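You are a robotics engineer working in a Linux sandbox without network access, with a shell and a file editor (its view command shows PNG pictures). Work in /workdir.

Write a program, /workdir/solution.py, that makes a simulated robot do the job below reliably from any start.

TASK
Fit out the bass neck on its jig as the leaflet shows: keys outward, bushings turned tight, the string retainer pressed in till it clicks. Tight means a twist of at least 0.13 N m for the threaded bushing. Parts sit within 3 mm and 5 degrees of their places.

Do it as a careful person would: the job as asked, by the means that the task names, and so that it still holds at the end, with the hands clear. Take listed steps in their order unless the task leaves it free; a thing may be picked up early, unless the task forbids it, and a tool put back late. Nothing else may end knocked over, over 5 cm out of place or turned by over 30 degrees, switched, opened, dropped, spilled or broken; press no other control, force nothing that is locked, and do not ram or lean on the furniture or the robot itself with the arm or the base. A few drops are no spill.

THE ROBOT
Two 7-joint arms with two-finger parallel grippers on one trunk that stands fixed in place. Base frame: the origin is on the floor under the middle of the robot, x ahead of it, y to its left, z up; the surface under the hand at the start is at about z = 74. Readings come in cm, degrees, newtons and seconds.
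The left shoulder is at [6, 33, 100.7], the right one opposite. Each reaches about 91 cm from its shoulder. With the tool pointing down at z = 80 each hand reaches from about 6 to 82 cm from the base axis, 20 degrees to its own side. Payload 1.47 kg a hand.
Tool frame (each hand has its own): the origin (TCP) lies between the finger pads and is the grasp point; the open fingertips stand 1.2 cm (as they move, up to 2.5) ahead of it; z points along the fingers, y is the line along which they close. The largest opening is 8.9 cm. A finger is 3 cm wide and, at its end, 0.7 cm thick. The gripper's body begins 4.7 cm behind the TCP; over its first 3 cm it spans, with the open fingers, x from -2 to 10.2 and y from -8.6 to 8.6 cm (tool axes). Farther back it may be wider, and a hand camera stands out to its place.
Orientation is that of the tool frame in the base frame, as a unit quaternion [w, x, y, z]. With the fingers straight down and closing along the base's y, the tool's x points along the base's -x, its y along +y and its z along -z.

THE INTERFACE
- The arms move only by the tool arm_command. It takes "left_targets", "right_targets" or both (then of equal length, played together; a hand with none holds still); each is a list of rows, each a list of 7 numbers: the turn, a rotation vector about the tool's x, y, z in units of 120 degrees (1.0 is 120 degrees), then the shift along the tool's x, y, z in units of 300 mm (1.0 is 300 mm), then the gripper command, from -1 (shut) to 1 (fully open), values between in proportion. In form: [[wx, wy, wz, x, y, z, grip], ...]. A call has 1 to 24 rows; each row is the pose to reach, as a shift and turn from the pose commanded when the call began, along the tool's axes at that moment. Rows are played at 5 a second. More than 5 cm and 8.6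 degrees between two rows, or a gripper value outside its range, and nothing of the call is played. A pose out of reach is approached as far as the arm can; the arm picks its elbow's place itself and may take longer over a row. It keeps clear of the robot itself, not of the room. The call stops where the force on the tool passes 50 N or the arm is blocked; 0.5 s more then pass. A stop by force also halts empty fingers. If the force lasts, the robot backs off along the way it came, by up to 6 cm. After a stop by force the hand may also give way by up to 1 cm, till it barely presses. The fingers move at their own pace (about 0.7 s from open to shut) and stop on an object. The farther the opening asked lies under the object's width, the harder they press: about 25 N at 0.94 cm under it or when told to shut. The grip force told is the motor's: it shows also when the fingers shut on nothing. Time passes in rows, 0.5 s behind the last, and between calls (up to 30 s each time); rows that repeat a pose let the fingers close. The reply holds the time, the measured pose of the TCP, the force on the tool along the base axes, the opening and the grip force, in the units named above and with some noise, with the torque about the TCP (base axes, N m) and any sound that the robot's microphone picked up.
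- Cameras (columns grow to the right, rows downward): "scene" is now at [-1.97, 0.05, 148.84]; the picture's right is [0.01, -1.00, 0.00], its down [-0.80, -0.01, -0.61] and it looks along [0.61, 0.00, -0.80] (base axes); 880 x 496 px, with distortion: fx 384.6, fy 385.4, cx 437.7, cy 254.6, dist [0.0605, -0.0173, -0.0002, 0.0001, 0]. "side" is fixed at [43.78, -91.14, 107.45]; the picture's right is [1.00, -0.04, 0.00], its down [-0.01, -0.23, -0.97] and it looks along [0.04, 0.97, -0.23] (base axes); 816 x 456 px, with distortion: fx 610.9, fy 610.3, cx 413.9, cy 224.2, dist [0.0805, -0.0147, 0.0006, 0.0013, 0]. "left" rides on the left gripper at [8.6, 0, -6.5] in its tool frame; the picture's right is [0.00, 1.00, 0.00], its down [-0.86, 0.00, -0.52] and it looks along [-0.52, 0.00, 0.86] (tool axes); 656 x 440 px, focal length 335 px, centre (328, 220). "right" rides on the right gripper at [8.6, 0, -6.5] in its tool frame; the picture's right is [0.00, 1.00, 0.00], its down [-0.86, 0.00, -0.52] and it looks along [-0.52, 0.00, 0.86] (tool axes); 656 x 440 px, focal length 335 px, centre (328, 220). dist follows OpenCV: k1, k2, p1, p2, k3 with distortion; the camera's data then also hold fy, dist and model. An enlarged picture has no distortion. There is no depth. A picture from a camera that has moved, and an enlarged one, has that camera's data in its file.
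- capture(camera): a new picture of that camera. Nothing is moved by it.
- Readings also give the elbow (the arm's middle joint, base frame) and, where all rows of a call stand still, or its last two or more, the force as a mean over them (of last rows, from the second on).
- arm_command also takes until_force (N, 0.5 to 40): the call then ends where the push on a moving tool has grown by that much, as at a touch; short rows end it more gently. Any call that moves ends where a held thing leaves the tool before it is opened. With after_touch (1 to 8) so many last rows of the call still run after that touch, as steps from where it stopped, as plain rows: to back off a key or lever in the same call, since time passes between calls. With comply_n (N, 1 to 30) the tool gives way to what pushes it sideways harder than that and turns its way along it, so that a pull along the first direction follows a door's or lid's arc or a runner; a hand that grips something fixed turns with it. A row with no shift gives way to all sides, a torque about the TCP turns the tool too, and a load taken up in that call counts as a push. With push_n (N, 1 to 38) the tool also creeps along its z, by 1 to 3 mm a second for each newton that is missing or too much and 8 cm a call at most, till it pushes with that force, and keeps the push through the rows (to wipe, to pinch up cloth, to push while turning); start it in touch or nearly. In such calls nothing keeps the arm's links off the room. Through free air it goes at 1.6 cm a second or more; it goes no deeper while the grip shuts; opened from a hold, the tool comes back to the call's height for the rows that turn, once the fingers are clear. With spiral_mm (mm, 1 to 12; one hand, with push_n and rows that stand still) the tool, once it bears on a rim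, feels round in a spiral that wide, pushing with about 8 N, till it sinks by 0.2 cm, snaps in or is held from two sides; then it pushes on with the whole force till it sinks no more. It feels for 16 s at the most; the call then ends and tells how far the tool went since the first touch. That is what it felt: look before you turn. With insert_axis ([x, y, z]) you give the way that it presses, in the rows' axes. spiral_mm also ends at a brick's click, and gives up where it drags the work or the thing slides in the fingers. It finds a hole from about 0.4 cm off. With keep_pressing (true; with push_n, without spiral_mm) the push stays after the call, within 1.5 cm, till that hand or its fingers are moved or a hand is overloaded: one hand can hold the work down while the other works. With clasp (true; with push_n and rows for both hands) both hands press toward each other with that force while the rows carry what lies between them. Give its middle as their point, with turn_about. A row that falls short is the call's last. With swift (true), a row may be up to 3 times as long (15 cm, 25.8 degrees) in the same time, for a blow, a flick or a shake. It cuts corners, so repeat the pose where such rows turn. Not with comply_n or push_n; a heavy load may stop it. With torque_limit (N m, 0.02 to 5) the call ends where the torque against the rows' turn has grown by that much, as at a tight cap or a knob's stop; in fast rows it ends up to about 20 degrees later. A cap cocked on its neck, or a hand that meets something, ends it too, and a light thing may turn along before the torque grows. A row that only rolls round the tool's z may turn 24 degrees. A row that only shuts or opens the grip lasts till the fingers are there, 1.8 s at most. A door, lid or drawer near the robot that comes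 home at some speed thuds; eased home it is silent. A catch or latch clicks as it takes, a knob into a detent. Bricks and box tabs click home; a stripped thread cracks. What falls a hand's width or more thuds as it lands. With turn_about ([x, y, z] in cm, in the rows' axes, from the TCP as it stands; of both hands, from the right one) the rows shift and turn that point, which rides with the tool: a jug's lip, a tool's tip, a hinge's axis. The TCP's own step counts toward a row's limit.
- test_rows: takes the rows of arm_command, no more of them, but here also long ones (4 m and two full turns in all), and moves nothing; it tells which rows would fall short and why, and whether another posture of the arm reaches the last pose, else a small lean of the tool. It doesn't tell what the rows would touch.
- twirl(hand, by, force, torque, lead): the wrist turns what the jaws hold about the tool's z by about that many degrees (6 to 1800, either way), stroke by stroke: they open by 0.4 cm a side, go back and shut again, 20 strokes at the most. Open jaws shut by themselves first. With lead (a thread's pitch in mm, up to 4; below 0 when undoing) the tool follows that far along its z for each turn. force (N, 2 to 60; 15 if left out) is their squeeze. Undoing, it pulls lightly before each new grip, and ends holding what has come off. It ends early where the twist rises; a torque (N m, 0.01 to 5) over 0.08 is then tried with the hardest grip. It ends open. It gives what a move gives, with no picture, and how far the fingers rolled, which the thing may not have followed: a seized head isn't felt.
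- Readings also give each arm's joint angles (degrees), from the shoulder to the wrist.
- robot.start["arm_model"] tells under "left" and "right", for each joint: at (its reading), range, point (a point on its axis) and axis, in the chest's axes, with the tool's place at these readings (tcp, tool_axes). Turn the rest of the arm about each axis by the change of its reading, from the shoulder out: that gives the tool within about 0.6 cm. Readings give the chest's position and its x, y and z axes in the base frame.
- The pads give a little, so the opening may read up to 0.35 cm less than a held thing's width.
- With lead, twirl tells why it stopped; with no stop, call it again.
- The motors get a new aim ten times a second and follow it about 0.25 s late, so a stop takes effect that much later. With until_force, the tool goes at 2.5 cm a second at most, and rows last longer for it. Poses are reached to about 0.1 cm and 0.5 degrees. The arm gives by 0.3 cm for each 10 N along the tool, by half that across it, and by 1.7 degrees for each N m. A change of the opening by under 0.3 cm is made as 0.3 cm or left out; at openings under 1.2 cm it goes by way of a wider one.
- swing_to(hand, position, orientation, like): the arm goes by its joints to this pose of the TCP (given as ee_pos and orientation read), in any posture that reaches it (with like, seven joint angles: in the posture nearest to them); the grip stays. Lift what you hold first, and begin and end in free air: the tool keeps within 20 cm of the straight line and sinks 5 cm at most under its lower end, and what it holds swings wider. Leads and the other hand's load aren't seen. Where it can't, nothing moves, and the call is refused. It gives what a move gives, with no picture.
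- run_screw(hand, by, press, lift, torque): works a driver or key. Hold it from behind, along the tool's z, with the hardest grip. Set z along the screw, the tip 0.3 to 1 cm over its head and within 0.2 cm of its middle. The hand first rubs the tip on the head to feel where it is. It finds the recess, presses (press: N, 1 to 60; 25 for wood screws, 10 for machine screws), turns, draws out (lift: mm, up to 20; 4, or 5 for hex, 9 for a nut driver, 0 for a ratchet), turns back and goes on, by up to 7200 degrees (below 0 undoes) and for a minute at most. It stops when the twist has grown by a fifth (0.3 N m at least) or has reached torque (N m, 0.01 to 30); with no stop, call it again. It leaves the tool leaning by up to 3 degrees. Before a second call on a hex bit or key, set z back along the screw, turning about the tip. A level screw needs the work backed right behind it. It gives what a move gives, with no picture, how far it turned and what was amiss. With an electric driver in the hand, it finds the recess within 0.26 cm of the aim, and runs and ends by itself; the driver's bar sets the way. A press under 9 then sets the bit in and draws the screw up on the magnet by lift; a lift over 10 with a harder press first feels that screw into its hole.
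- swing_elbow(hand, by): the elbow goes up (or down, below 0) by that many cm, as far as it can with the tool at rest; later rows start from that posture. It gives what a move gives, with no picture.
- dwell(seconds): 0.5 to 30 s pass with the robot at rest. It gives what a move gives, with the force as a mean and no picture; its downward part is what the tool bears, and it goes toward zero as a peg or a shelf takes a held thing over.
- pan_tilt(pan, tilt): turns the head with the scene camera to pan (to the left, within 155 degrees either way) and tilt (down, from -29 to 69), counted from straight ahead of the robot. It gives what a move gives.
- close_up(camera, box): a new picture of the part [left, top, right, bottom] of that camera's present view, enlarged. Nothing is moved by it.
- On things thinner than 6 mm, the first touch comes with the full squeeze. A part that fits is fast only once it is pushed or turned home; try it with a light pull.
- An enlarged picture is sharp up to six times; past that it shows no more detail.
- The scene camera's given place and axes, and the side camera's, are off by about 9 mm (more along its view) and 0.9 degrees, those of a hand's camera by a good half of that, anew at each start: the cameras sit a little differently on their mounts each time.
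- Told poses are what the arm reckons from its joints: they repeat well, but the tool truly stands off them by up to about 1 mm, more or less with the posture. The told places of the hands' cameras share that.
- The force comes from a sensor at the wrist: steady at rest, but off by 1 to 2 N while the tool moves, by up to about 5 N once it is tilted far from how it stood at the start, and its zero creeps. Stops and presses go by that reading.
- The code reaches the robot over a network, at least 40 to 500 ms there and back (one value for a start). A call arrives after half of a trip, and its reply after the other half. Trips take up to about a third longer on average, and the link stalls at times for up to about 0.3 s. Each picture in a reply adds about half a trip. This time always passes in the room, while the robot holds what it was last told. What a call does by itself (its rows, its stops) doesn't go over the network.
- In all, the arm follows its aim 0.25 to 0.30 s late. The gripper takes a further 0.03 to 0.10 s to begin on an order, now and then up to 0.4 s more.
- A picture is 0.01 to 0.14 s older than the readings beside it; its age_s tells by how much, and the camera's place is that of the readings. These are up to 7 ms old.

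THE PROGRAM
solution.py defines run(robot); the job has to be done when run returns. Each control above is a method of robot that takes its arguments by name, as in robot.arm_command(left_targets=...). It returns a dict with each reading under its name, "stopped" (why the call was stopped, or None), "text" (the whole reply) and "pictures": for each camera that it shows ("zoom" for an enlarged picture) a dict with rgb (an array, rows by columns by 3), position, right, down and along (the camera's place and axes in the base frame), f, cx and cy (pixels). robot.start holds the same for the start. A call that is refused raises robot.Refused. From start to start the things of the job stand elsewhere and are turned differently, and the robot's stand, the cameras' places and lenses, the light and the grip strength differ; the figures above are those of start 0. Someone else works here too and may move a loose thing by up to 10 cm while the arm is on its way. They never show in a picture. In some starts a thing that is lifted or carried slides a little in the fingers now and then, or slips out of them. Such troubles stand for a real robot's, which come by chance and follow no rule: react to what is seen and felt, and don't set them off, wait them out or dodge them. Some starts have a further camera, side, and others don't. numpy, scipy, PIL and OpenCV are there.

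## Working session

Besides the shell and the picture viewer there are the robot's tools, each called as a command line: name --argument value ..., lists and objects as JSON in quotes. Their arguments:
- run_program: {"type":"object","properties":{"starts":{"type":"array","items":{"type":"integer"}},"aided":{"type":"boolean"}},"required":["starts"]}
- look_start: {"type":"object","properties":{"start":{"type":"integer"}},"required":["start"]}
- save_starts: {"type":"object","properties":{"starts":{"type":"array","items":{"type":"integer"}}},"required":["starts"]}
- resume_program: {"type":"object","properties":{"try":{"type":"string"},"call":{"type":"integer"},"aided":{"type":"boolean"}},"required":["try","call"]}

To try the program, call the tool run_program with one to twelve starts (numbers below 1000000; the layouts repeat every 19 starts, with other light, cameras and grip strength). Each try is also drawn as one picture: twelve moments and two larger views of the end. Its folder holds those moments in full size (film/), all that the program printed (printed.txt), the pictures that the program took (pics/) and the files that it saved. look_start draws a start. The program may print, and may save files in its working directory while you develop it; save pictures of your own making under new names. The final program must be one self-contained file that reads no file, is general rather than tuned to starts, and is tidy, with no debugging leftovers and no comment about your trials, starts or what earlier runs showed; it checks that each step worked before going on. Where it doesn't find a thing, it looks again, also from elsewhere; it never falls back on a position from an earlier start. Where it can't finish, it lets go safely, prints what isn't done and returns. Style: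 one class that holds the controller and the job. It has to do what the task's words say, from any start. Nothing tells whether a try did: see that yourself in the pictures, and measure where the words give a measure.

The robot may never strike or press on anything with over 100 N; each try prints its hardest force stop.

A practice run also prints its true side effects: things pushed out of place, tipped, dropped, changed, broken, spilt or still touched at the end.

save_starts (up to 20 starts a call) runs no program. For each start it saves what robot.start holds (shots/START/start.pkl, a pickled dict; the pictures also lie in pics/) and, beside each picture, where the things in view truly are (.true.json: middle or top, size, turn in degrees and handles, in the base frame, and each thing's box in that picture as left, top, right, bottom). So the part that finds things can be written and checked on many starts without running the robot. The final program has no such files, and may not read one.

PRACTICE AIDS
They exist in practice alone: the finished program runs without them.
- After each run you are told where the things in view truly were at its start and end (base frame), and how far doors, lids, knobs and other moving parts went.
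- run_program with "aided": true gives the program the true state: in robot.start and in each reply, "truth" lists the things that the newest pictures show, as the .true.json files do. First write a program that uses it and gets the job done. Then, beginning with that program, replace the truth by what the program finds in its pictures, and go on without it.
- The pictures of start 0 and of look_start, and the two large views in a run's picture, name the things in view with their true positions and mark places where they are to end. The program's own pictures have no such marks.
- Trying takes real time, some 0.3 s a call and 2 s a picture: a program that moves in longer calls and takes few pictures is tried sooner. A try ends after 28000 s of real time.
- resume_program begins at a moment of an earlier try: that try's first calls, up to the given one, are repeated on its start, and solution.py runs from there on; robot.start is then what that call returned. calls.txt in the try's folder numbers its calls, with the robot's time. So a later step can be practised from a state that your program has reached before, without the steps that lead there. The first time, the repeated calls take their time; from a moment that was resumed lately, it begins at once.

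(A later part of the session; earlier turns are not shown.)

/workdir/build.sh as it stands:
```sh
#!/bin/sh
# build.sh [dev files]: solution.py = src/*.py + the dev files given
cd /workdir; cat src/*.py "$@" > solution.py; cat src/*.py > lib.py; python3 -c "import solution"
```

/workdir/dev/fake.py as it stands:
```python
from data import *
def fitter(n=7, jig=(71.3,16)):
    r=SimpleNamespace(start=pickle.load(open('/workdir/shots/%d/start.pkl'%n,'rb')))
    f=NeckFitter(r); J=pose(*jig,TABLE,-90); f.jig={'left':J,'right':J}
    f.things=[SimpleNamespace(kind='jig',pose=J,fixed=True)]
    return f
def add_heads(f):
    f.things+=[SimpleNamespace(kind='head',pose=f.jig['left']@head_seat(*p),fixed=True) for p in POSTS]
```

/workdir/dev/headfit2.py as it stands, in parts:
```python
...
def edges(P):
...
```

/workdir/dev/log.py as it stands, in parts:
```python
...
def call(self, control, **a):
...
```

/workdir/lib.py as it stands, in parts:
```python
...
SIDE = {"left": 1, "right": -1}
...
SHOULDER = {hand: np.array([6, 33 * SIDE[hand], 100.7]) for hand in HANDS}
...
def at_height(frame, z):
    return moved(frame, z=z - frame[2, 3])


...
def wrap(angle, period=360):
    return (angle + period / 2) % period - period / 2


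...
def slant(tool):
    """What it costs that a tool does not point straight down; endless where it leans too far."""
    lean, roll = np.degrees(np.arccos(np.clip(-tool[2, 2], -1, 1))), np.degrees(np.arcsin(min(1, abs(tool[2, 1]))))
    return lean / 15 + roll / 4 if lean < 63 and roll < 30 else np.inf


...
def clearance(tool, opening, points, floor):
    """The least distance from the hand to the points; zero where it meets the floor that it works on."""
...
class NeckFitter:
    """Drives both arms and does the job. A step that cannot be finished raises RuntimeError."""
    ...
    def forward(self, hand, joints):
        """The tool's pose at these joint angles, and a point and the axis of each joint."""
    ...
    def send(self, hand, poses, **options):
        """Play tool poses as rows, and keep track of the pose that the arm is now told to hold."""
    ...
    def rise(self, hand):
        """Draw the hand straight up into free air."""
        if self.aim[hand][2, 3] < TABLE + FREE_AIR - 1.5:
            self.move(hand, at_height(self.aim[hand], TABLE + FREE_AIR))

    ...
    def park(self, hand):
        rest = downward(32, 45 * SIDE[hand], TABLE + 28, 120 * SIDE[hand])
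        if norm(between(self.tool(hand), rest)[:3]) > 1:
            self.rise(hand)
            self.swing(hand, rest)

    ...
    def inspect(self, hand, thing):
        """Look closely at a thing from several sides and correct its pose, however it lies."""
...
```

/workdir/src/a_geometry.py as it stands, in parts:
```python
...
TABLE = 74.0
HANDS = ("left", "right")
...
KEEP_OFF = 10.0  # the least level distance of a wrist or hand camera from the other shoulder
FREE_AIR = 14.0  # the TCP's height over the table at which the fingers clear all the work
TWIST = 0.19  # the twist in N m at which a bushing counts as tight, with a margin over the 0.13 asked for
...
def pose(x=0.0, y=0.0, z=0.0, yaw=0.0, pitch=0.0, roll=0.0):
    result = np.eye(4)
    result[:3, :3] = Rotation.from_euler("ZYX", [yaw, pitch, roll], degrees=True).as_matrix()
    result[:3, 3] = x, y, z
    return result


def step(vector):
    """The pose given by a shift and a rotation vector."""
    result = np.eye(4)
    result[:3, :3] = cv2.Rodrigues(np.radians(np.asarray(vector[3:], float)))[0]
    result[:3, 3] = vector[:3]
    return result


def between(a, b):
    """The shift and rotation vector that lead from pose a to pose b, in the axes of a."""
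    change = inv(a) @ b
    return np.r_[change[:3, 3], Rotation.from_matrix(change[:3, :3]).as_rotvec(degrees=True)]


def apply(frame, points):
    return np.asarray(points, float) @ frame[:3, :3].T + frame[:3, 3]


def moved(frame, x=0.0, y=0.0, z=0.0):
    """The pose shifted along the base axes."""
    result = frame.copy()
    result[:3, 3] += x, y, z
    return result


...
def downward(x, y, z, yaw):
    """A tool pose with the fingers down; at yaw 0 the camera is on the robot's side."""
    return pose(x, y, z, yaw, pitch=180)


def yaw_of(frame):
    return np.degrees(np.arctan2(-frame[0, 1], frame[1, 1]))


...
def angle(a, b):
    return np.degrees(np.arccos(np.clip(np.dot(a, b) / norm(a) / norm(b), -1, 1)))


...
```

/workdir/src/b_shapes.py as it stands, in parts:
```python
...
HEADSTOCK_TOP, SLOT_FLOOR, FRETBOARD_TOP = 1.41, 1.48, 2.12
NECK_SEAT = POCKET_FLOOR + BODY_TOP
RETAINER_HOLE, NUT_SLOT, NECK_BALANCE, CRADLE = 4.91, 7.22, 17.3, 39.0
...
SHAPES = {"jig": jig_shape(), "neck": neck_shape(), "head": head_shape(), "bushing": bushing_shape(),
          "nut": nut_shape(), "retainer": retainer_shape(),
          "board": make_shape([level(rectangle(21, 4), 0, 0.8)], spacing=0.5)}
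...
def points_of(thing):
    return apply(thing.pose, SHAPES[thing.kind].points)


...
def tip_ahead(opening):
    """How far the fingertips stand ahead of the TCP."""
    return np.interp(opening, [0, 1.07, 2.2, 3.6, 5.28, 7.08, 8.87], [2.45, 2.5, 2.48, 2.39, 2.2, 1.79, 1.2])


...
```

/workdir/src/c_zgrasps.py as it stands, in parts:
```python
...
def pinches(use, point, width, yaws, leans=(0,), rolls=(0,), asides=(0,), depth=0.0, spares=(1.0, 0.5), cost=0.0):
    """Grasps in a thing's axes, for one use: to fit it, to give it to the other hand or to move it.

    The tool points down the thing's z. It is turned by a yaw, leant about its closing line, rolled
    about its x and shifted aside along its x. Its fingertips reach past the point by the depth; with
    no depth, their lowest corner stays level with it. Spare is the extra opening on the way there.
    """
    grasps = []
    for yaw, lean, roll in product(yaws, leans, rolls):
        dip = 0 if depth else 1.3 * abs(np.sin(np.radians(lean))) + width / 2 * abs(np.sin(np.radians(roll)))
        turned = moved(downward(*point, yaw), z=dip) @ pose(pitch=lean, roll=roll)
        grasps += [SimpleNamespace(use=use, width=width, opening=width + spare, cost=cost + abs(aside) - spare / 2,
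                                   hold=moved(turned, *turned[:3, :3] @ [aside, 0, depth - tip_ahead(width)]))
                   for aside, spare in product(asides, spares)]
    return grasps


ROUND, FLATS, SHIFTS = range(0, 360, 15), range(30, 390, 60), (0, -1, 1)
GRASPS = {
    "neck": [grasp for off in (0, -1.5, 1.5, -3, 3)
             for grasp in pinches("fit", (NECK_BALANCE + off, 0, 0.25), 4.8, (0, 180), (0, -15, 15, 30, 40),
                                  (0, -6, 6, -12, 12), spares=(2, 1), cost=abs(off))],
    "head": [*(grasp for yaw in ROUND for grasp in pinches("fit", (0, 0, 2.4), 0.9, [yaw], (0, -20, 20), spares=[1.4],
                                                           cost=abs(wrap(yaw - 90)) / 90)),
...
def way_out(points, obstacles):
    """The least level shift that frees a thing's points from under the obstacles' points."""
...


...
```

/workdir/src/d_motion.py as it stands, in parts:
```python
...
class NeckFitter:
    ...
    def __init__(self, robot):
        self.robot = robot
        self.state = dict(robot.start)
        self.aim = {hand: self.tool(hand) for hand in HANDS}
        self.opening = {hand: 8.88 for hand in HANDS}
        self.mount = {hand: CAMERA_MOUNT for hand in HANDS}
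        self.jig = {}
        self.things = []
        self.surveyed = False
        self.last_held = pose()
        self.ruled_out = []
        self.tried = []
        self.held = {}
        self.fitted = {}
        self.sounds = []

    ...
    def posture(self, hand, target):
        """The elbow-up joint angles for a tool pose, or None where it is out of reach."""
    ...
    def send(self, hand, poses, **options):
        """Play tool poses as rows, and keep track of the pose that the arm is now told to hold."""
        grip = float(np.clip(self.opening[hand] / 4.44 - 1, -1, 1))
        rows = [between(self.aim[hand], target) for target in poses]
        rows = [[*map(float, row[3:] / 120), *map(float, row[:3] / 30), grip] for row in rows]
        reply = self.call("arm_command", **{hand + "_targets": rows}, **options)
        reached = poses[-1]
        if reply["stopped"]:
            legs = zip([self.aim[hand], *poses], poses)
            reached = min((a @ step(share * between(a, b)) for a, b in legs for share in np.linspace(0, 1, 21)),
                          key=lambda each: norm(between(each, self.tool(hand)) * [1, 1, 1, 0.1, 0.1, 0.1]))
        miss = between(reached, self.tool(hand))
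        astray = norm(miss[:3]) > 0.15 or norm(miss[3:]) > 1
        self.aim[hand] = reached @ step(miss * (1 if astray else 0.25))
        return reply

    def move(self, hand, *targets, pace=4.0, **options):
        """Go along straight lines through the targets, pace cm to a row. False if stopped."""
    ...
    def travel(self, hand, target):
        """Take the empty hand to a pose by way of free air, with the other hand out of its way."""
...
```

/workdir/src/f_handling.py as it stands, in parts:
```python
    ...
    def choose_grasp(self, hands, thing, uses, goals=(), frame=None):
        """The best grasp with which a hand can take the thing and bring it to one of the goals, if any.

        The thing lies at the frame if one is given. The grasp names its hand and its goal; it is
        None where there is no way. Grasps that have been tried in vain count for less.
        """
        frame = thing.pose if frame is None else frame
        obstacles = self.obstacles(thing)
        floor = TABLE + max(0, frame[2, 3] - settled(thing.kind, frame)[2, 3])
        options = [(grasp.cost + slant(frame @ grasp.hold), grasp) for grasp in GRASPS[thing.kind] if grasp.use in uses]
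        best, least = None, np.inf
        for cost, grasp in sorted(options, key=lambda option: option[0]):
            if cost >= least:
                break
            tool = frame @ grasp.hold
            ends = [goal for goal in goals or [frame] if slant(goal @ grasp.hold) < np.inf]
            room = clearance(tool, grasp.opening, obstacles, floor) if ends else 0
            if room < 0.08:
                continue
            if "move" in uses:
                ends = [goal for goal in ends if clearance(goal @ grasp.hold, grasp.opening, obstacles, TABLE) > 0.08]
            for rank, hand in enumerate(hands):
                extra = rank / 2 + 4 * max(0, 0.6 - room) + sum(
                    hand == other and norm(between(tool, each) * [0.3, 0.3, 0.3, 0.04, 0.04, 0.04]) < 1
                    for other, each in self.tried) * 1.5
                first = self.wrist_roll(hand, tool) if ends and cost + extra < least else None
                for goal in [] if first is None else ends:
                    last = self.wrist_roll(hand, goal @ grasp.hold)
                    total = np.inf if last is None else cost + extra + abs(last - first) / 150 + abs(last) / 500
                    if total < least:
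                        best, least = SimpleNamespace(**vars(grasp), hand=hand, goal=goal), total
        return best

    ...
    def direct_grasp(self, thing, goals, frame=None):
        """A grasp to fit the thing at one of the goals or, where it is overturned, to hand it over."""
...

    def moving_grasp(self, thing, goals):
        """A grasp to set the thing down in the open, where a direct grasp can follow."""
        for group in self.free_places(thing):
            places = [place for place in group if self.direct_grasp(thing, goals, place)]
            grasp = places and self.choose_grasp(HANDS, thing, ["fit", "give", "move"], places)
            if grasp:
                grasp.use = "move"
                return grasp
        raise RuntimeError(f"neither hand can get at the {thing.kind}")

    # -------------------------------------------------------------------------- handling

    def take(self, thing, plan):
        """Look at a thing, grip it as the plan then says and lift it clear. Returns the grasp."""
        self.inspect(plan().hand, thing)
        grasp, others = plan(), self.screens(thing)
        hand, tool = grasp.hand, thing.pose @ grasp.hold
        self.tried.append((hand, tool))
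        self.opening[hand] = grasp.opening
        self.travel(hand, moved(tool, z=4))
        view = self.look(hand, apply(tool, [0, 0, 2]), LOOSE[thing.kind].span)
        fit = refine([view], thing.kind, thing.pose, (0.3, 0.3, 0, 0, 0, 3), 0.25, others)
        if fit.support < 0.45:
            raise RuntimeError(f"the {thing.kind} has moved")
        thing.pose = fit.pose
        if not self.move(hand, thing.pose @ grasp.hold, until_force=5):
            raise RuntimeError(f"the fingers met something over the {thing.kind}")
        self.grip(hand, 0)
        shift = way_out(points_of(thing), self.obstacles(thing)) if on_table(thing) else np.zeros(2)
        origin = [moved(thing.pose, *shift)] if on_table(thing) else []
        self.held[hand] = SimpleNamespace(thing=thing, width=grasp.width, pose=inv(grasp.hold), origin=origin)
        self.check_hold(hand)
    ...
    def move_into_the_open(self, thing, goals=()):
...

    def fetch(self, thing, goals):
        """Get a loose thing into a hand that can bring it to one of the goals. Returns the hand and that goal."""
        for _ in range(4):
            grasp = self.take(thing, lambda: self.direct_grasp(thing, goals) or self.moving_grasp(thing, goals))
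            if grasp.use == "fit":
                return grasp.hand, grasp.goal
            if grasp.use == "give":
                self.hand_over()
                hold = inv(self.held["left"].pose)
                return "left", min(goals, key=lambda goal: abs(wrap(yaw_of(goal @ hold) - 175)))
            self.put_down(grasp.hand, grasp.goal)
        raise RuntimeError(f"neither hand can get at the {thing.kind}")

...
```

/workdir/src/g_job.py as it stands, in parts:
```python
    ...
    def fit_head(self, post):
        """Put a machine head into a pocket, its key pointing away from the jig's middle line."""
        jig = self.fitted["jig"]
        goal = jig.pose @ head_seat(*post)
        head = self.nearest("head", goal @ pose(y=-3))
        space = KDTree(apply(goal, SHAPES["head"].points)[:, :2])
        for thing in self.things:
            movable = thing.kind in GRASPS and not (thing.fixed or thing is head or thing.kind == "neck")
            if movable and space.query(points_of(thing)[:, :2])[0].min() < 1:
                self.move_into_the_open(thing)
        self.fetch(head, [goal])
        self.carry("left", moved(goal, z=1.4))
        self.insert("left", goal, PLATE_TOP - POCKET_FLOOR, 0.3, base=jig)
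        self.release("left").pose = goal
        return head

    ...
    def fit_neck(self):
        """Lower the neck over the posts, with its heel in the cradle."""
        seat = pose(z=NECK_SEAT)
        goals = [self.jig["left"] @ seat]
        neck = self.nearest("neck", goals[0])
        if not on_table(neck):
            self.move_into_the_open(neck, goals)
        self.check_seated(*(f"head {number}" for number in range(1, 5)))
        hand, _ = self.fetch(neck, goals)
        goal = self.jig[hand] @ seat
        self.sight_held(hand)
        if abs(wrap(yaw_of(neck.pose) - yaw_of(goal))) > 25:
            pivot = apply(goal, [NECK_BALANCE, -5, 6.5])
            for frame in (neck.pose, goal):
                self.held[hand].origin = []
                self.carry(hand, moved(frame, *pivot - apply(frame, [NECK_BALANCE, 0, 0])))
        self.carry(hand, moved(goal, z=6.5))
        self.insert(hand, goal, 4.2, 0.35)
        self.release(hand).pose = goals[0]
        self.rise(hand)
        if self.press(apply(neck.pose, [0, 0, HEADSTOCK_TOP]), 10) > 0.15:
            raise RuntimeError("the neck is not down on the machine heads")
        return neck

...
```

```bash
cd /workdir && python3 - <<'EOF'
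def sub(path, a, b, n=1):
    s = open(path).read()
    assert s.count(a) >= 1, (path, a)
    assert n == 0 or s.count(a) == n, (path, a, s.count(a))
    open(path, 'w').write(s.replace(a, b))
Z='src/c_zgrasps.py'
sub(Z, '''ROUND, FLATS, SHIFTS =''', '''def hook(along, side, lean):
    """A pose in the neck's axes that sets the open fingers, leaning, just behind one of its edges."""
    edge = downward(along, (2.4 + HOOK_GAP) * side, FRETBOARD_TOP, -90 * side) @ pose(pitch=lean)
    return SimpleNamespace(use="drag", width=WIDE_OPEN, opening=WIDE_OPEN, cost=abs(along - NECK_BALANCE) / 2,
                           hold=edge @ pose(1.5, 0, 1.2 / np.cos(np.radians(lean)) - tip_ahead(WIDE_OPEN)))


HOOK_GAP = 0.7
ROUND, FLATS, SHIFTS =''')
sub(Z, '''    "neck": [grasp for off in (0, -1.5, 1.5, -3, 3)
             for grasp in pinches("fit", (NECK_BALANCE + off, 0, 0.25), 4.8, (0, 180), (0, -15, 15, 30, 40),
                                  (0, -6, 6, -12, 12), spares=(2, 1), cost=abs(off))],
''', '''    "neck": [*(grasp for off in (0, -1.5, 1.5, -3, 3)
               for grasp in pinches("fit", (NECK_BALANCE + off, 0, 0.25), 4.8, (0, 180), (0, -15, 15, 30, 40),
                                    (0, -6, 6, -12, 12), spares=(2, 1), cost=abs(off))),
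             *pinches("move", (NECK_BALANCE, 0, 1.35), 4.8, (0, 180), cost=3),
             *(hook(NECK_BALANCE + off, side, lean) for off, side, lean in product((0, 3, -3), (1, -1), (35, 45, 55)))],
''')
sub('src/a_geometry.py', 'FREE_AIR = 14.0', 'WIDE_OPEN = 8.88\nFREE_AIR = 14.0')
sub('src/d_motion.py', '{hand: 8.88 for hand in HANDS}', '{hand: WIDE_OPEN for hand in HANDS}')
sub('src/d_motion.py', 'self.opening[hand] / 4.44 - 1', '2 * self.opening[hand] / WIDE_OPEN - 1')
F='src/f_handling.py'
sub(F, '''        None where there is no way. Grasps that have been tried in vain count for less.
''', '''        None where there is no way. A grasp that has failed counts for less, and is left out after twice.
''')
sub(F, '''                extra = rank / 2 + 4 * max(0, 0.6 - room) + sum(
                    hand == other and norm(between(tool, each) * [0.3, 0.3, 0.3, 0.04, 0.04, 0.04]) < 1
                    for other, each in self.tried) * 1.5
''', '''                failures = sum(hand == other and norm(between(tool, each) * [1, 1, 1, 0.05, 0.05, 0.05]) < 1
                               for other, each in self.tried)
                extra = rank / 2 + 4 * max(0, 0.6 - room) + (1.5 * failures if failures < 2 else np.inf)
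''')
sub(F, "best, least = SimpleNamespace(**vars(grasp), hand=hand, goal=goal), total", "best, least = SimpleNamespace(**vars(grasp), hand=hand, goal=goal, total=total), total")
sub(F, '''                return grasp
        raise RuntimeError(f"neither hand can get at the {thing.kind}")

    # ----''', '''                return grasp
        self.tried.clear()
        raise RuntimeError(f"neither hand can get at the {thing.kind}")

    def dragging_grasp(self, neck, goals):
        """A way to draw the neck nearer, to the place from which it is best gripped."""
        jig, obstacles = KDTree(points_of(self.fitted["jig"])[:, :2]), self.obstacles(neck)
        ranked = []
        for turn in range(-21, 22, 3):
            turned = neck.pose @ pose(NECK_BALANCE, 0, 0, turn) @ pose(-NECK_BALANCE)
            for shift in np.arange(10, 0, -0.5):
                points = apply(moved(turned, -shift), SHAPES["neck"].points)
                beside = apply(inv(self.jig["left"]), points)[:, 1].min() > 0
                if beside and jig.query(points[:, :2])[0].min() > 1.2 and norm(way_out(points, obstacles)) < 1:
                    grasp = self.direct_grasp(neck, goals, moved(turned, -shift))
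                    ranked += [(grasp.total, moved(turned, -shift))] if grasp else []
                    break
        for _, place in sorted(ranked, key=lambda each: each[0]):
            if grasp := self.choose_grasp(HANDS, neck, ["drag"], [place]):
                return grasp
        self.tried.clear()
        raise RuntimeError("the neck is out of reach")

    # ----''')
sub(F, '''    def fetch(self''', '''    def clear_away(self, kind, frames, *kept):
        """Move the small loose things into the open that are in the way of a thing at these poses."""
        space = KDTree(np.vstack([apply(frame, SHAPES[kind].points) for frame in frames])[:, :2])
        for thing in self.things:
            small = thing.kind in GRASPS and thing.kind != "neck"
            loose = not (thing.fixed or any(thing is each for each in kept))
            if small and loose and space.query(points_of(thing)[:, :2])[0].min() < 1:
                self.move_into_the_open(thing)

    def drag_nearer(self, neck, goals):
        """Hook the open fingers behind a neck that lies too far off to be gripped, and draw it in."""
        self.inspect("left", neck)
        grasp = self.dragging_grasp(neck, goals)
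        change = between(neck.pose, grasp.goal)
        self.clear_away("neck", [neck.pose @ step(share * change) for share in np.linspace(0, 1, 6)])
        hand, gap = grasp.hand, HOOK_GAP * np.sign(grasp.hold[1, 3])
        self.tried.append((hand, neck.pose @ grasp.hold))
        self.opening[hand] = grasp.opening
        self.travel(hand, moved(neck.pose @ grasp.hold, z=2.5))
        if not (self.move(hand, neck.pose @ grasp.hold, until_force=5)
                and self.move(hand, grasp.goal @ moved(grasp.hold, y=-gap), pace=0.5, until_force=20)):
            raise RuntimeError("the fingers met something behind the neck")
        self.move(hand, moved(grasp.goal @ grasp.hold, z=1))
        neck.pose = grasp.goal

    def fetch(self''')
G='src/g_job.py'
sub(G, '''        space = KDTree(apply(goal, SHAPES["head"].points)[:, :2])
        for thing in self.things:
            movable = thing.kind in GRASPS and not (thing.fixed or thing is head or thing.kind == "neck")
            if movable and space.query(points_of(thing)[:, :2])[0].min() < 1:
                self.move_into_the_open(thing)
''', '''        self.clear_away("head", [goal], head)
''')
sub(G, '''            self.move_into_the_open(neck, goals)
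''', '''            self.move_into_the_open(neck, goals)
        elif not self.choose_grasp(HANDS, neck, ["fit", "move"]):
            self.drag_nearer(neck, goals)
''')
EOF
./build.sh dev/log.py; cd dev; cat > t_drag.py <<'EOF'
from fake import *
f=fitter(); add_heads(f); f.fitted['jig']=f.things[0]
goals=[f.jig['left']@pose(z=NECK_SEAT)]
for (x,y,yaw) in ((86.3,-5.7,-82),(86.3,-5.7,-90),(87,-5.7,98),(86,0,85)):
    neck=SimpleNamespace(kind='neck',pose=pose(x,y,TABLE,yaw)@pose(-18.25),fixed=False); f.things.append(neck)
    t=time.time(); print(f.choose_grasp(HANDS,neck,['fit','move']) is not None,time.time()-t)
    try:
        g=f.dragging_grasp(neck,goals); T=neck.pose@g.hold
        print(g.hand,neck.pose[:3,3],'->',g.goal[:3,3],yaw_of(g.goal),'tool',T[:3,3],angle(T[:3,2],[0,0,-1]),f.posture(g.hand,T),time.time()-t)
        d=f.direct_grasp(neck,goals,g.goal); T=g.goal@d.hold
        print('  then',d.hand,d.total,d.hold[:3,3],angle(T[:3,2],[0,0,-1]),np.degrees(np.arcsin(T[2,1])),f.posture(d.hand,T))
    except RuntimeError as e: print(e,time.time()-t)
    f.things.pop()
EOF
python3 t_drag.py
```

```text
False 0.4997279644012451
the neck is out of reach 6.561676740646362
False 0.5148851871490479
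the neck is out of reach 7.495603799819946
False 0.44609761238098145
the neck is out of reach 10.72023320198059
False 0.6272566318511963
the neck is out of reach 9.827123165130615
```

```bash
cd /workdir/dev; cat > t_drag2.py <<'EOF'
from fake import *
f=fitter(); add_heads(f); f.fitted['jig']=f.things[0]
goals=[f.jig['left']@pose(z=NECK_SEAT)]
neck=SimpleNamespace(kind='neck',pose=pose(86.3,-5.7,TABLE,-82)@pose(-18.25),fixed=False); f.things.append(neck)
jig, obstacles = KDTree(points_of(f.fitted["jig"])[:, :2]), f.obstacles(neck)
for turn in range(-21, 22, 3):
    turned = neck.pose @ pose(NECK_BALANCE, 0, 0, turn) @ pose(-NECK_BALANCE)
    for shift in np.arange(10, 0, -0.5):
        points = apply(moved(turned, -shift), SHAPES["neck"].points)
        beside = apply(inv(f.jig["left"]), points)[:, 1].min() > 0
        if beside and jig.query(points[:, :2])[0].min() > 1.2 and norm(way_out(points, obstacles)) < 1:
            g=f.direct_grasp(neck, goals, moved(turned, -shift)); print(turn,shift,moved(turned,-shift)[:2,3],g and (g.hand,g.total)); break
for g in GRASPS['neck']:
    if g.use=='drag' and g.hold[1,3]>0:
        T=neck.pose@g.hold; print(T[:3,3],slant(T),clearance(T,g.opening,obstacles,TABLE),f.posture('right',T),f.posture('right',at_height(T,88)))
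EOF
python3 t_drag2.py
```

```text
-21 1.5 [88.56 12.1 ] ('right', np.float64(4.970557577174853))
-18 3.0 [86.17 12.28] ('right', np.float64(4.927026769430306))
-15 4.0 [84.28 12.41] ('right', np.float64(4.5383278388659125))
-12 4.0 [83.37 12.5 ] ('right', np.float64(4.896686432640891))
-9 3.0 [83.47 12.54] None
-6 2.0 [83.56 12.53] None
-3 1.0 [83.66 12.47] None
[90.6  -4.14 76.76] 2.3333333333333317 4.594257260452194 None None
[90.64 -4.13 76.83] 3.0 4.557185917306988 None None
[90.81 -4.11 76.84] 3.666666666666666 4.461907803859682 None None
[91.02 -7.11 76.76] 2.3333333333333317 4.172547841456811 None None
[91.05 -7.1  76.83] 3.0 4.133851086195251 None None
[91.23 -7.08 76.84] 3.666666666666666 4.0391632796384815 None None
[90.19 -1.16 76.76] 2.3333333333333317 5.0286169507348575 None None
[90.22 -1.16 76.83] 3.0 4.9929857343069886 None None
[90.4  -1.14 76.84] 3.666666666666666 4.89746331040223 None None
```

```bash
cd /workdir/dev; cat > t_drag3.py <<'EOF'
from fake import *
f=fitter()
N=pose(86.3,-5.7,TABLE,-82)@pose(-18.25)
def ik(self,hand,target):
        wrist, camera = apply(target, [(0, 0, -25), (9, 0, -7)])
        x, y, z = wrist - SHOULDER[hand]
        bearing = -SIDE[hand] * np.degrees(np.arctan2(y, x))
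        bend = np.interp(np.hypot(x, y), [15, 70], [160, 50])
        roll = wrap(SIDE[hand] * yaw_of(target) + bearing + 180)
        joints = np.array([bearing, 100 - 0.75 * bend, 0, bend, 0, 60, roll])
        for _ in range(40):
            tool, points, axes = self.forward(hand, joints)
            miss = between(tool, target)
            miss = np.r_[tool[:3, :3] @ miss[:3], 20 * tool[:3, :3] @ np.radians(miss[3:])]
            if norm(miss) < 0.05: break
            jacobian = np.r_[np.cross(axes, tool[:3, 3] - points).T, 20 * axes.T]
            jacobian[:, 2] = 0
            change = np.degrees(jacobian.T @ np.linalg.solve(jacobian @ jacobian.T + 0.5 * np.eye(6), miss))
            joints += change * min(1, 20 / np.abs(change).max())
        return norm([x,y,z]),norm(miss),joints,points
for along in (17,23,30,36):
  for lean in (35,45,55):
    T=N@hook(along,1,lean).hold; r=ik(f,'right',T); print(along,lean,T[:3,3],r[:3])
print(r[3], apply(inv(T),r[3]))
EOF
python3 t_drag3.py
```

```text
17 35 [90.56 -3.84 76.76] (np.float64(75.5044559780933), np.float64(4.857736089800401), array([20.43, 93.62,  0.  , 10.  , -8.52, 41.47, 16.21]))
17 45 [90.59 -3.83 76.83] (np.float64(72.47361210831119), np.float64(3.6249627120102796), array([ 19.9 ,  86.34,   0.  ,  28.84, -17.81,  21.28,  24.76]))
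17 55 [90.77 -3.81 76.84] (np.float64(70.311801423079), np.float64(3.9895352376705273), array([ 19.38,  95.44,   0.  ,  18.39, -26.26,  14.38,  32.39]))
23 35 [91.4  -9.78 76.76] (np.float64(74.37484960195357), np.float64(3.8139775552020723), array([16.11, 93.56,  0.  , 10.34, -5.85, 40.82, 10.87]))
23 45 [91.43 -9.78 76.83] (np.float64(71.29600152036109), np.float64(2.056374491210389), array([ 15.2 ,  80.  ,   0.  ,  41.82, -16.13,  12.71,  20.64]))
23 55 [91.61 -9.75 76.84] (np.float64(69.09735740333255), np.float64(2.170778458123115), array([ 14.5 ,  90.38,   0.  ,  28.1 , -25.41,   7.8 ,  28.8 ]))
30 35 [ 92.37 -16.71  76.76] (np.float64(73.65525234183568), np.float64(3.4153858331293554), array([10.98, 90.43,  0.  , 16.28, -2.35, 37.84,  4.26]))
30 45 [ 92.4  -16.71  76.83] (np.float64(70.54500533005584), np.float64(1.3466344684816909), array([10.97, 98.05,  0.  ,  8.36, -3.68, 28.45,  5.3 ]))
30 55 [ 92.58 -16.68  76.84] (np.float64(68.32219803512), np.float64(0.6797631486453297), array([  9.97,  91.31,   0.  ,  27.52, -12.9 ,   6.23,  13.97]))
36 35 [ 93.21 -22.65  76.76] (np.float64(73.56488006042605), np.float64(3.3649634285175907), array([ 6.59, 90.08,  0.  , 16.94,  1.11, 37.47, -1.98]))
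36 45 [ 93.24 -22.65  76.83] (np.float64(70.45064341638754), np.float64(1.2737628298470705), array([ 6.6 , 97.69,  0.  ,  9.06,  1.74, 28.06, -2.47]))
36 55 [ 93.42 -22.62  76.84] (np.float64(68.22476181794653), np.float64(0.6321761569137465), array([ 6.72, 99.36,  0.  , 12.9 ,  3.29, 12.74, -3.92]))
[[  6.01 -33.01 100.7 ]
 [  6.01 -33.01 100.7 ]
 [ 35.09 -29.4  100.4 ]
 [ 35.04 -29.4   95.15]
 [ 68.39 -25.27  84.96]
 [ 68.39 -25.27  84.96]
 [ 80.67 -24.43  85.58]] [[-30.93  -1.88 -85.77]
 [-30.93  -1.88 -85.77]
 [-14.36  -1.41 -61.6 ]
 [-18.7   -1.41 -58.63]
 [ -7.77  -0.86 -25.26]
 [ -7.77  -0.86 -25.26]
 [ -0.22   0.02 -15.56]]
```

```bash
cd /workdir; cat > dev/x_drag.py <<'EOF'
def dev_run(robot):
    f = NeckFitter(robot)
    N = pose(86.3, -5.7, TABLE, -82) @ pose(-18.25)
    def touch(N, along, lean, w): return N @ downward(along, 0, 2.17, -90) @ pose(pitch=lean) @ pose(1.5, 0, -tip_ahead(w))
    def show():
        r = f.call('capture', camera='scene')
        for t in r['truth']:
            if t['name'] == 'bass neck':
                print('   NECK', t['centre'], t['yaw']); return pose(*t['centre'][:2], TABLE, t['yaw']) @ pose(-18.25)
    for along, lean, force, w in ((25, 45, 5, 8.88), (25, 45, 12, 8.88), (25, 45, 22, 8.88), (25, 40, 12, 0)):
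        T = touch(N, along, lean, w); f.opening['right'] = w
        print('==', along, lean, force, w, f.posture('right', T))
        f.travel('right', moved(T, z=1.5))
        f.move('right', moved(T, z=-1.0), pace=0.15, until_force=force)
        z = f.aim['right']
        print('   height', z[2, 3] - T[2, 3])
        A = moved(z, z=-0.022 * force)
        f.move('right', A)
        for k in (0.7, 1.4, 2.1):
            f.move('right', moved(A, -k), pace=0.35)
        f.move('right', moved(f.aim['right'], z=3))
        f.park('right')
        N = show()
EOF
./build.sh dev/log.py dev/x_drag.py
```

```text
(no output)
```

run_program --starts '[7]' --aided true

```text
start 7: the program ran to its end; ended at 83 s after 45 calls; force stops 0; side effects: none; picture: runs/019_start7/film.png
truly, at the start (base frame, cm): machine head middle [60.1, 20.3, 76.4], turned 16.0 degrees; machine head middle [53.3, 2.7, 76.4], turned -1.0 degrees; machine head middle [61.5, -3.1, 76.4], turned 159.0 degrees; machine head middle [60.8, 7.0, 76.4], turned -75.0 degrees; bass neck middle [86.3, -5.7, 75.0], turned -82.0 degrees; bone nut middle [64.4, -22.6, 74.6], turned 70.0 degrees; threaded bushing middle [62.1, 13.3, 74.8], turned 74.0 degrees; threaded bushing middle [53.0, -26.2, 74.8], turned 142.0 degrees; threaded bushing middle [63.6, -9.6, 74.8], turned 151.0 degrees; threaded bushing middle [59.8, -15.6, 75.6], turned 73.0 degrees; string retainer middle [55.8, -6.5, 74.8], turned -100.0 degrees; bushing board middle [58.5, -22.7, 74.9], turned -90.0 degrees; burnt valve middle [60.8, 54.0, 79.2], turned -90.0 degrees
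truly, at the end (base frame, cm): machine head middle [60.1, 20.3, 76.4], turned 16.0 degrees; machine head middle [53.3, 2.7, 76.4], turned -1.0 degrees; machine head middle [61.5, -3.1, 76.4], turned 159.0 degrees; machine head middle [60.8, 7.0, 76.4], turned -75.0 degrees; bass neck middle [81.7, -5.7, 75.0], turned -99.0 degrees; bone nut middle [64.4, -22.6, 74.6], turned 70.0 degrees; threaded bushing middle [62.1, 13.3, 74.8], turned 74.0 degrees; threaded bushing middle [53.0, -26.2, 74.8], turned 142.0 degrees; threaded bushing middle [63.6, -9.6, 74.8], turned 151.0 degrees; threaded bushing middle [59.8, -15.6, 75.6], turned 73.0 degrees; string retainer middle [55.8, -6.5, 74.8], turned -100.0 degrees; burnt valve middle [60.8, 54.0, 79.2], turned -90.0 degrees; valve holder middle [60.8, 54.0, 74.9], turned -90.0 degrees; power lead middle [62.5, -46.2, 74.2]; patch lead middle [62.3, -54.7, 74.3]; bushing board middle [58.5, -22.7, 74.9], turned -90.0 degrees
real 46s
```

```bash
cd /workdir; ./lg 19 . 200
```

```text
== 25 45 5 8.88 [ 13.22 71.5 0 55.2 -23.91 9.19 27.35]
#4 11s move<dev_run r n=18 {'uf': 5} [ 87.53 -12.33 78.06] yaw -171.9 tilt 45.2 w 8.87 F [0.1, 0.3, 0.6] r15 TOUCH
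 height -0.016505478091346504
#5 12s move<dev_run r n=2 [ 87.53 -12.33 78.06] yaw -171.9 tilt 45.2 w 8.87 F [-0.3, 0.1, 1.8] 
#6 14s move<dev_run r n=4 [ 86.79 -12.4 78.04] yaw -171.9 tilt 45.4 w 8.87 F [1.6, 0.1, 2.9] 
#7 15s move<dev_run r n=4 [ 86.08 -12.39 78.05] yaw -171.8 tilt 45.4 w 8.87 F [1.5, 0.2, 3.0] 
#8 17s move<dev_run r n=4 [ 85.45 -12.39 78.05] yaw -171.9 tilt 45.3 w 8.87 F [1.7, -0.2, 3.9] 
#9 18s move<dev_run r n=2 [ 85.37 -12.33 80.86] yaw -172.2 tilt 45.0 w 8.87 F [-0.2, 0.3, 0.1] 
 NECK [86.3, -5.7, 75.0] -82.0
== 25 45 12 8.88 [ 13.26 71.56 0 55.11 -23.83 9.23 27.28]
#15 31s move<dev_run r n=18 {'uf': 12} [ 87.57 -12.33 78.02] yaw -172.3 tilt 45.6 w 8.93 F [-4.6, -0.5, 9.4] 
 height -0.0591883092037051
#16 32s move<dev_run r n=2 [ 87.65 -12.35 78.05] yaw -172.2 tilt 45.7 w 8.93 F [-4.4, -0.6, 10.8] 
#17 34s move<dev_run r n=4 [ 87.26 -12.33 78.03] yaw -172.4 tilt 46.5 w 8.87 F [5.1, -0.4, 10.2] 
#18 35s move<dev_run r n=5 [ 86.25 -12.41 78.05] yaw -172.1 tilt 46.0 w 8.93 F [5.5, 0.1, 13.5] 
#19 37s move<dev_run r n=4 [ 85.54 -12.31 78.04] yaw -172.3 tilt 45.8 w 8.93 F [5.5, -0.8, 15.3] 
#20 38s move<dev_run r n=2 [ 84.91 -12.27 79.06] yaw -172.2 tilt 43.6 w 8.87 F [-0.1, 0.2, 0.1] 
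 NECK [84.7, -5.8, 75.0] -87.0
== 25 45 22 8.88 [ 12.72 66.03 0 62.91 -46.91 9.39 53.42]
#26 51s move<dev_run r n=18 {'uf': 22} [ 85.32 -12.52 78.02] yaw -177.0 tilt 45.5 w 8.93 F [-3.2, -0.9, 9.1] 
 height -0.05918830920369089
#27 52s move<dev_run r n=2 [ 85.42 -12.43 78.02] yaw -177.0 tilt 45.5 w 8.93 F [-3.0, -0.4, 13.3] 
#28 54s move<dev_run r n=4 [ 85.05 -12.5 78.03] yaw -177.0 tilt 46.3 w 8.93 F [3.2, -0.1, 15.2] 
#29 55s move<dev_run r n=5 [ 84.15 -12.51 78.04] yaw -176.8 tilt 46.1 w 8.93 F [7.4, -0.2, 18.2] 
#30 57s move<dev_run r n=5 [ 83.42 -12.48 78.01] yaw -177.1 tilt 46.2 w 8.93 F [9.3, -0.4, 22.8] 
#31 58s move<dev_run r n=2 [ 82.41 -12.67 78.08] yaw -177.1 tilt 43.7 w 8.87 F [0.2, -0.2, -0.5] 
 NECK [83.3, -5.8, 75.0] -93.0
== 25 40 12 0 [ 14.79 59.21 0 70.48 -44.66 16.22 57.3 ]
#37 72s move<dev_run r n=18 {'uf': 12} [ 82.66 -12.46 78.93] yaw 177.0 tilt 40.5 w 0.00 F [-4.4, -1.6, 9.5] 
 height -0.08099030017129394
#38 73s move<dev_run r n=2 [ 82.69 -12.45 78.92] yaw 177.1 tilt 40.9 w 0.00 F [-3.3, -1.1, 11.5] 
#39 74s move<dev_run r n=4 [ 82.34 -12.46 78.92] yaw 177.0 tilt 41.0 w 0.00 F [4.7, 0.8, 10.4] 
#40 76s move<dev_run r n=5 [ 81.37 -12.43 78.91] yaw 176.9 tilt 40.9 w 0.00 F [5.0, -0.2, 13.2] 
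#41 78s move<dev_run r n=4 [ 80.7 -12.39 78.94] yaw 177.0 tilt 40.9 w 0.00 F [6.6, 1.4, 14.6] 
#42 79s move<dev_run r n=2 [ 80. -12.58 80.03] yaw 177.1 tilt 39.1 w 0.00 F [0.3, 0.3, -0.5] 
 NECK [81.7, -5.7, 75.0] -99.0
```

```bash
cd /workdir && python3 - <<'EOF'
def sub(path, a, b, n=1):
    s = open(path).read()
    assert s.count(a) >= 1, (path, a)
    assert n == 0 or s.count(a) == n, (path, a, s.count(a))
    open(path, 'w').write(s.replace(a, b))
def cut(path, a, b, new=''):
    s = open(path).read(); i = s.index(a); j = s.index(b, i)
    open(path, 'w').write(s[:i] + new + s[j:])
Z='src/c_zgrasps.py'
cut(Z, 'def hook(', 'ROUND, FLATS')
sub(Z, '''             *(hook(NECK_BALANCE + off, side, lean) for off, side, lean in product((0, 3, -3), (1, -1), (35, 45, 55)))],
''', '''             *(grasp for use, along in (("drag heel", 25), ("drag heel", 31), ("drag headstock", 10))
               for grasp in pinches(use, (along, 0, FRETBOARD_TOP), 0, (90, 270), (15, 30, 45), spares=[0]))],
''')
sub(Z, '''for one use: to fit it, to give it to the other hand or to move it.''', '''for one use: to fit it, give it to the other hand, move it or drag it.''')
F='src/f_handling.py'
cut(F, '    def dragging_grasp(', '    # ----', '''    def dragging_grasp(self, neck, goals):
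        """A way to draw one end of the neck nearer, so that it turns about the other end and can be gripped."""
        jig, obstacles = KDTree(points_of(self.fitted["jig"])[:, :2]), self.obstacles(neck)
        ranked = []
        for use, pivot, sense in (("drag heel", 0, 1), ("drag headstock", CRADLE, -1)):
            for turn in np.arange(2, 22, 2) * sense * np.sign(neck.pose[1, 0]):
                place = neck.pose @ pose(pivot, 0, 0, turn) @ pose(-pivot)
                points = apply(place, SHAPES["neck"].points)
                if jig.query(points[:, :2])[0].min() < 1.2 or norm(way_out(points, obstacles)) > 1:
                    break
                grasp = self.direct_grasp(neck, goals, place)
                ranked.append((grasp.total if grasp else points[:, 0].mean(), use, place))
        for _, use, place in sorted(ranked, key=lambda each: each[0]):
            if grasp := self.choose_grasp(HANDS, neck, [use], [place]):
                return grasp
        self.tried.clear()
        raise RuntimeError("the neck is out of reach")

''')
cut(F, '    def drag_nearer(', '    def fetch(', '''    def drag_nearer(self, neck, goals):
        """Press the shut fingertips on a neck that lies too far off to be gripped, and draw it in."""
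        self.inspect("left", neck)
        grasp = self.dragging_grasp(neck, goals)
        change = between(neck.pose, grasp.goal)
        places = [neck.pose @ step(share * change) for share in np.linspace(0, 1, 17)]
        self.clear_away("neck", places)
        tools = [place @ grasp.hold for place in places]
        self.opening[grasp.hand] = 0
        self.travel(grasp.hand, moved(tools[0], z=1))
        stroke = [tools[0], moved(tools[0], z=-0.8), *(moved(tool, z=-1.5) for tool in tools), moved(tools[-1], z=2)]
        if self.send(grasp.hand, stroke, until_force=35)["stopped"]:
            raise RuntimeError("the neck could not be drawn nearer")
        self.rise(grasp.hand)
        neck.pose = grasp.goal

''')
EOF
./build.sh dev/log.py; cd dev; python3 t_drag.py
```

```text
False 0.5077004432678223
right [83.76 12.37 74.  ] -> [83.76 12.37 74.  ] -96.00000000000001 tool [ 86.03 -12.55  78.89] 29.99999999999998 [14.88 72.46  0.   43.44 -6.09 34.42 11.02] 5.614054441452026
  then right 4.5290613099490455 [18.4  -0.47  3.31] 32.10229117081968 10.373068610265108 [ 15.06  72.97   0.    42.54  32.21  45.66 -84.71]
False 0.5455429553985596
right [86.3  12.55 74.  ] -> [86.3  12.55 74.  ] -99.99999999999999 tool [ 85.08 -12.45  78.89] 29.99999999999998 [ 15.82  69.51   0.    48.42 -14.19  33.83  25.68] 4.877340316772461
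  then right 4.93252074088768 [18.72 -0.47  3.27] 41.4698296476656 9.16450348143411 [ 13.89  74.06   0.    43.52  46.94  42.15 -91.89]
False 0.45070338249206543
right [ 89.54 -23.77  74.  ] -> [ 81.39 -24.06  74.  ] 86.0 tool [ 86.94 -14.04  78.89] 29.99999999999998 [13.66 75.45  0.   37.92 -4.72 36.82  8.71] 5.692107439041138Traceback (most recent call last):
  File "/workdir/dev/t_drag.py", line 10, in <module>
    d=f.direct_grasp(neck,goals,g.goal); T=g.goal@d.hold
                                                  ^^^^^^
AttributeError: 'NoneType' object has no attribute 'hold'
```

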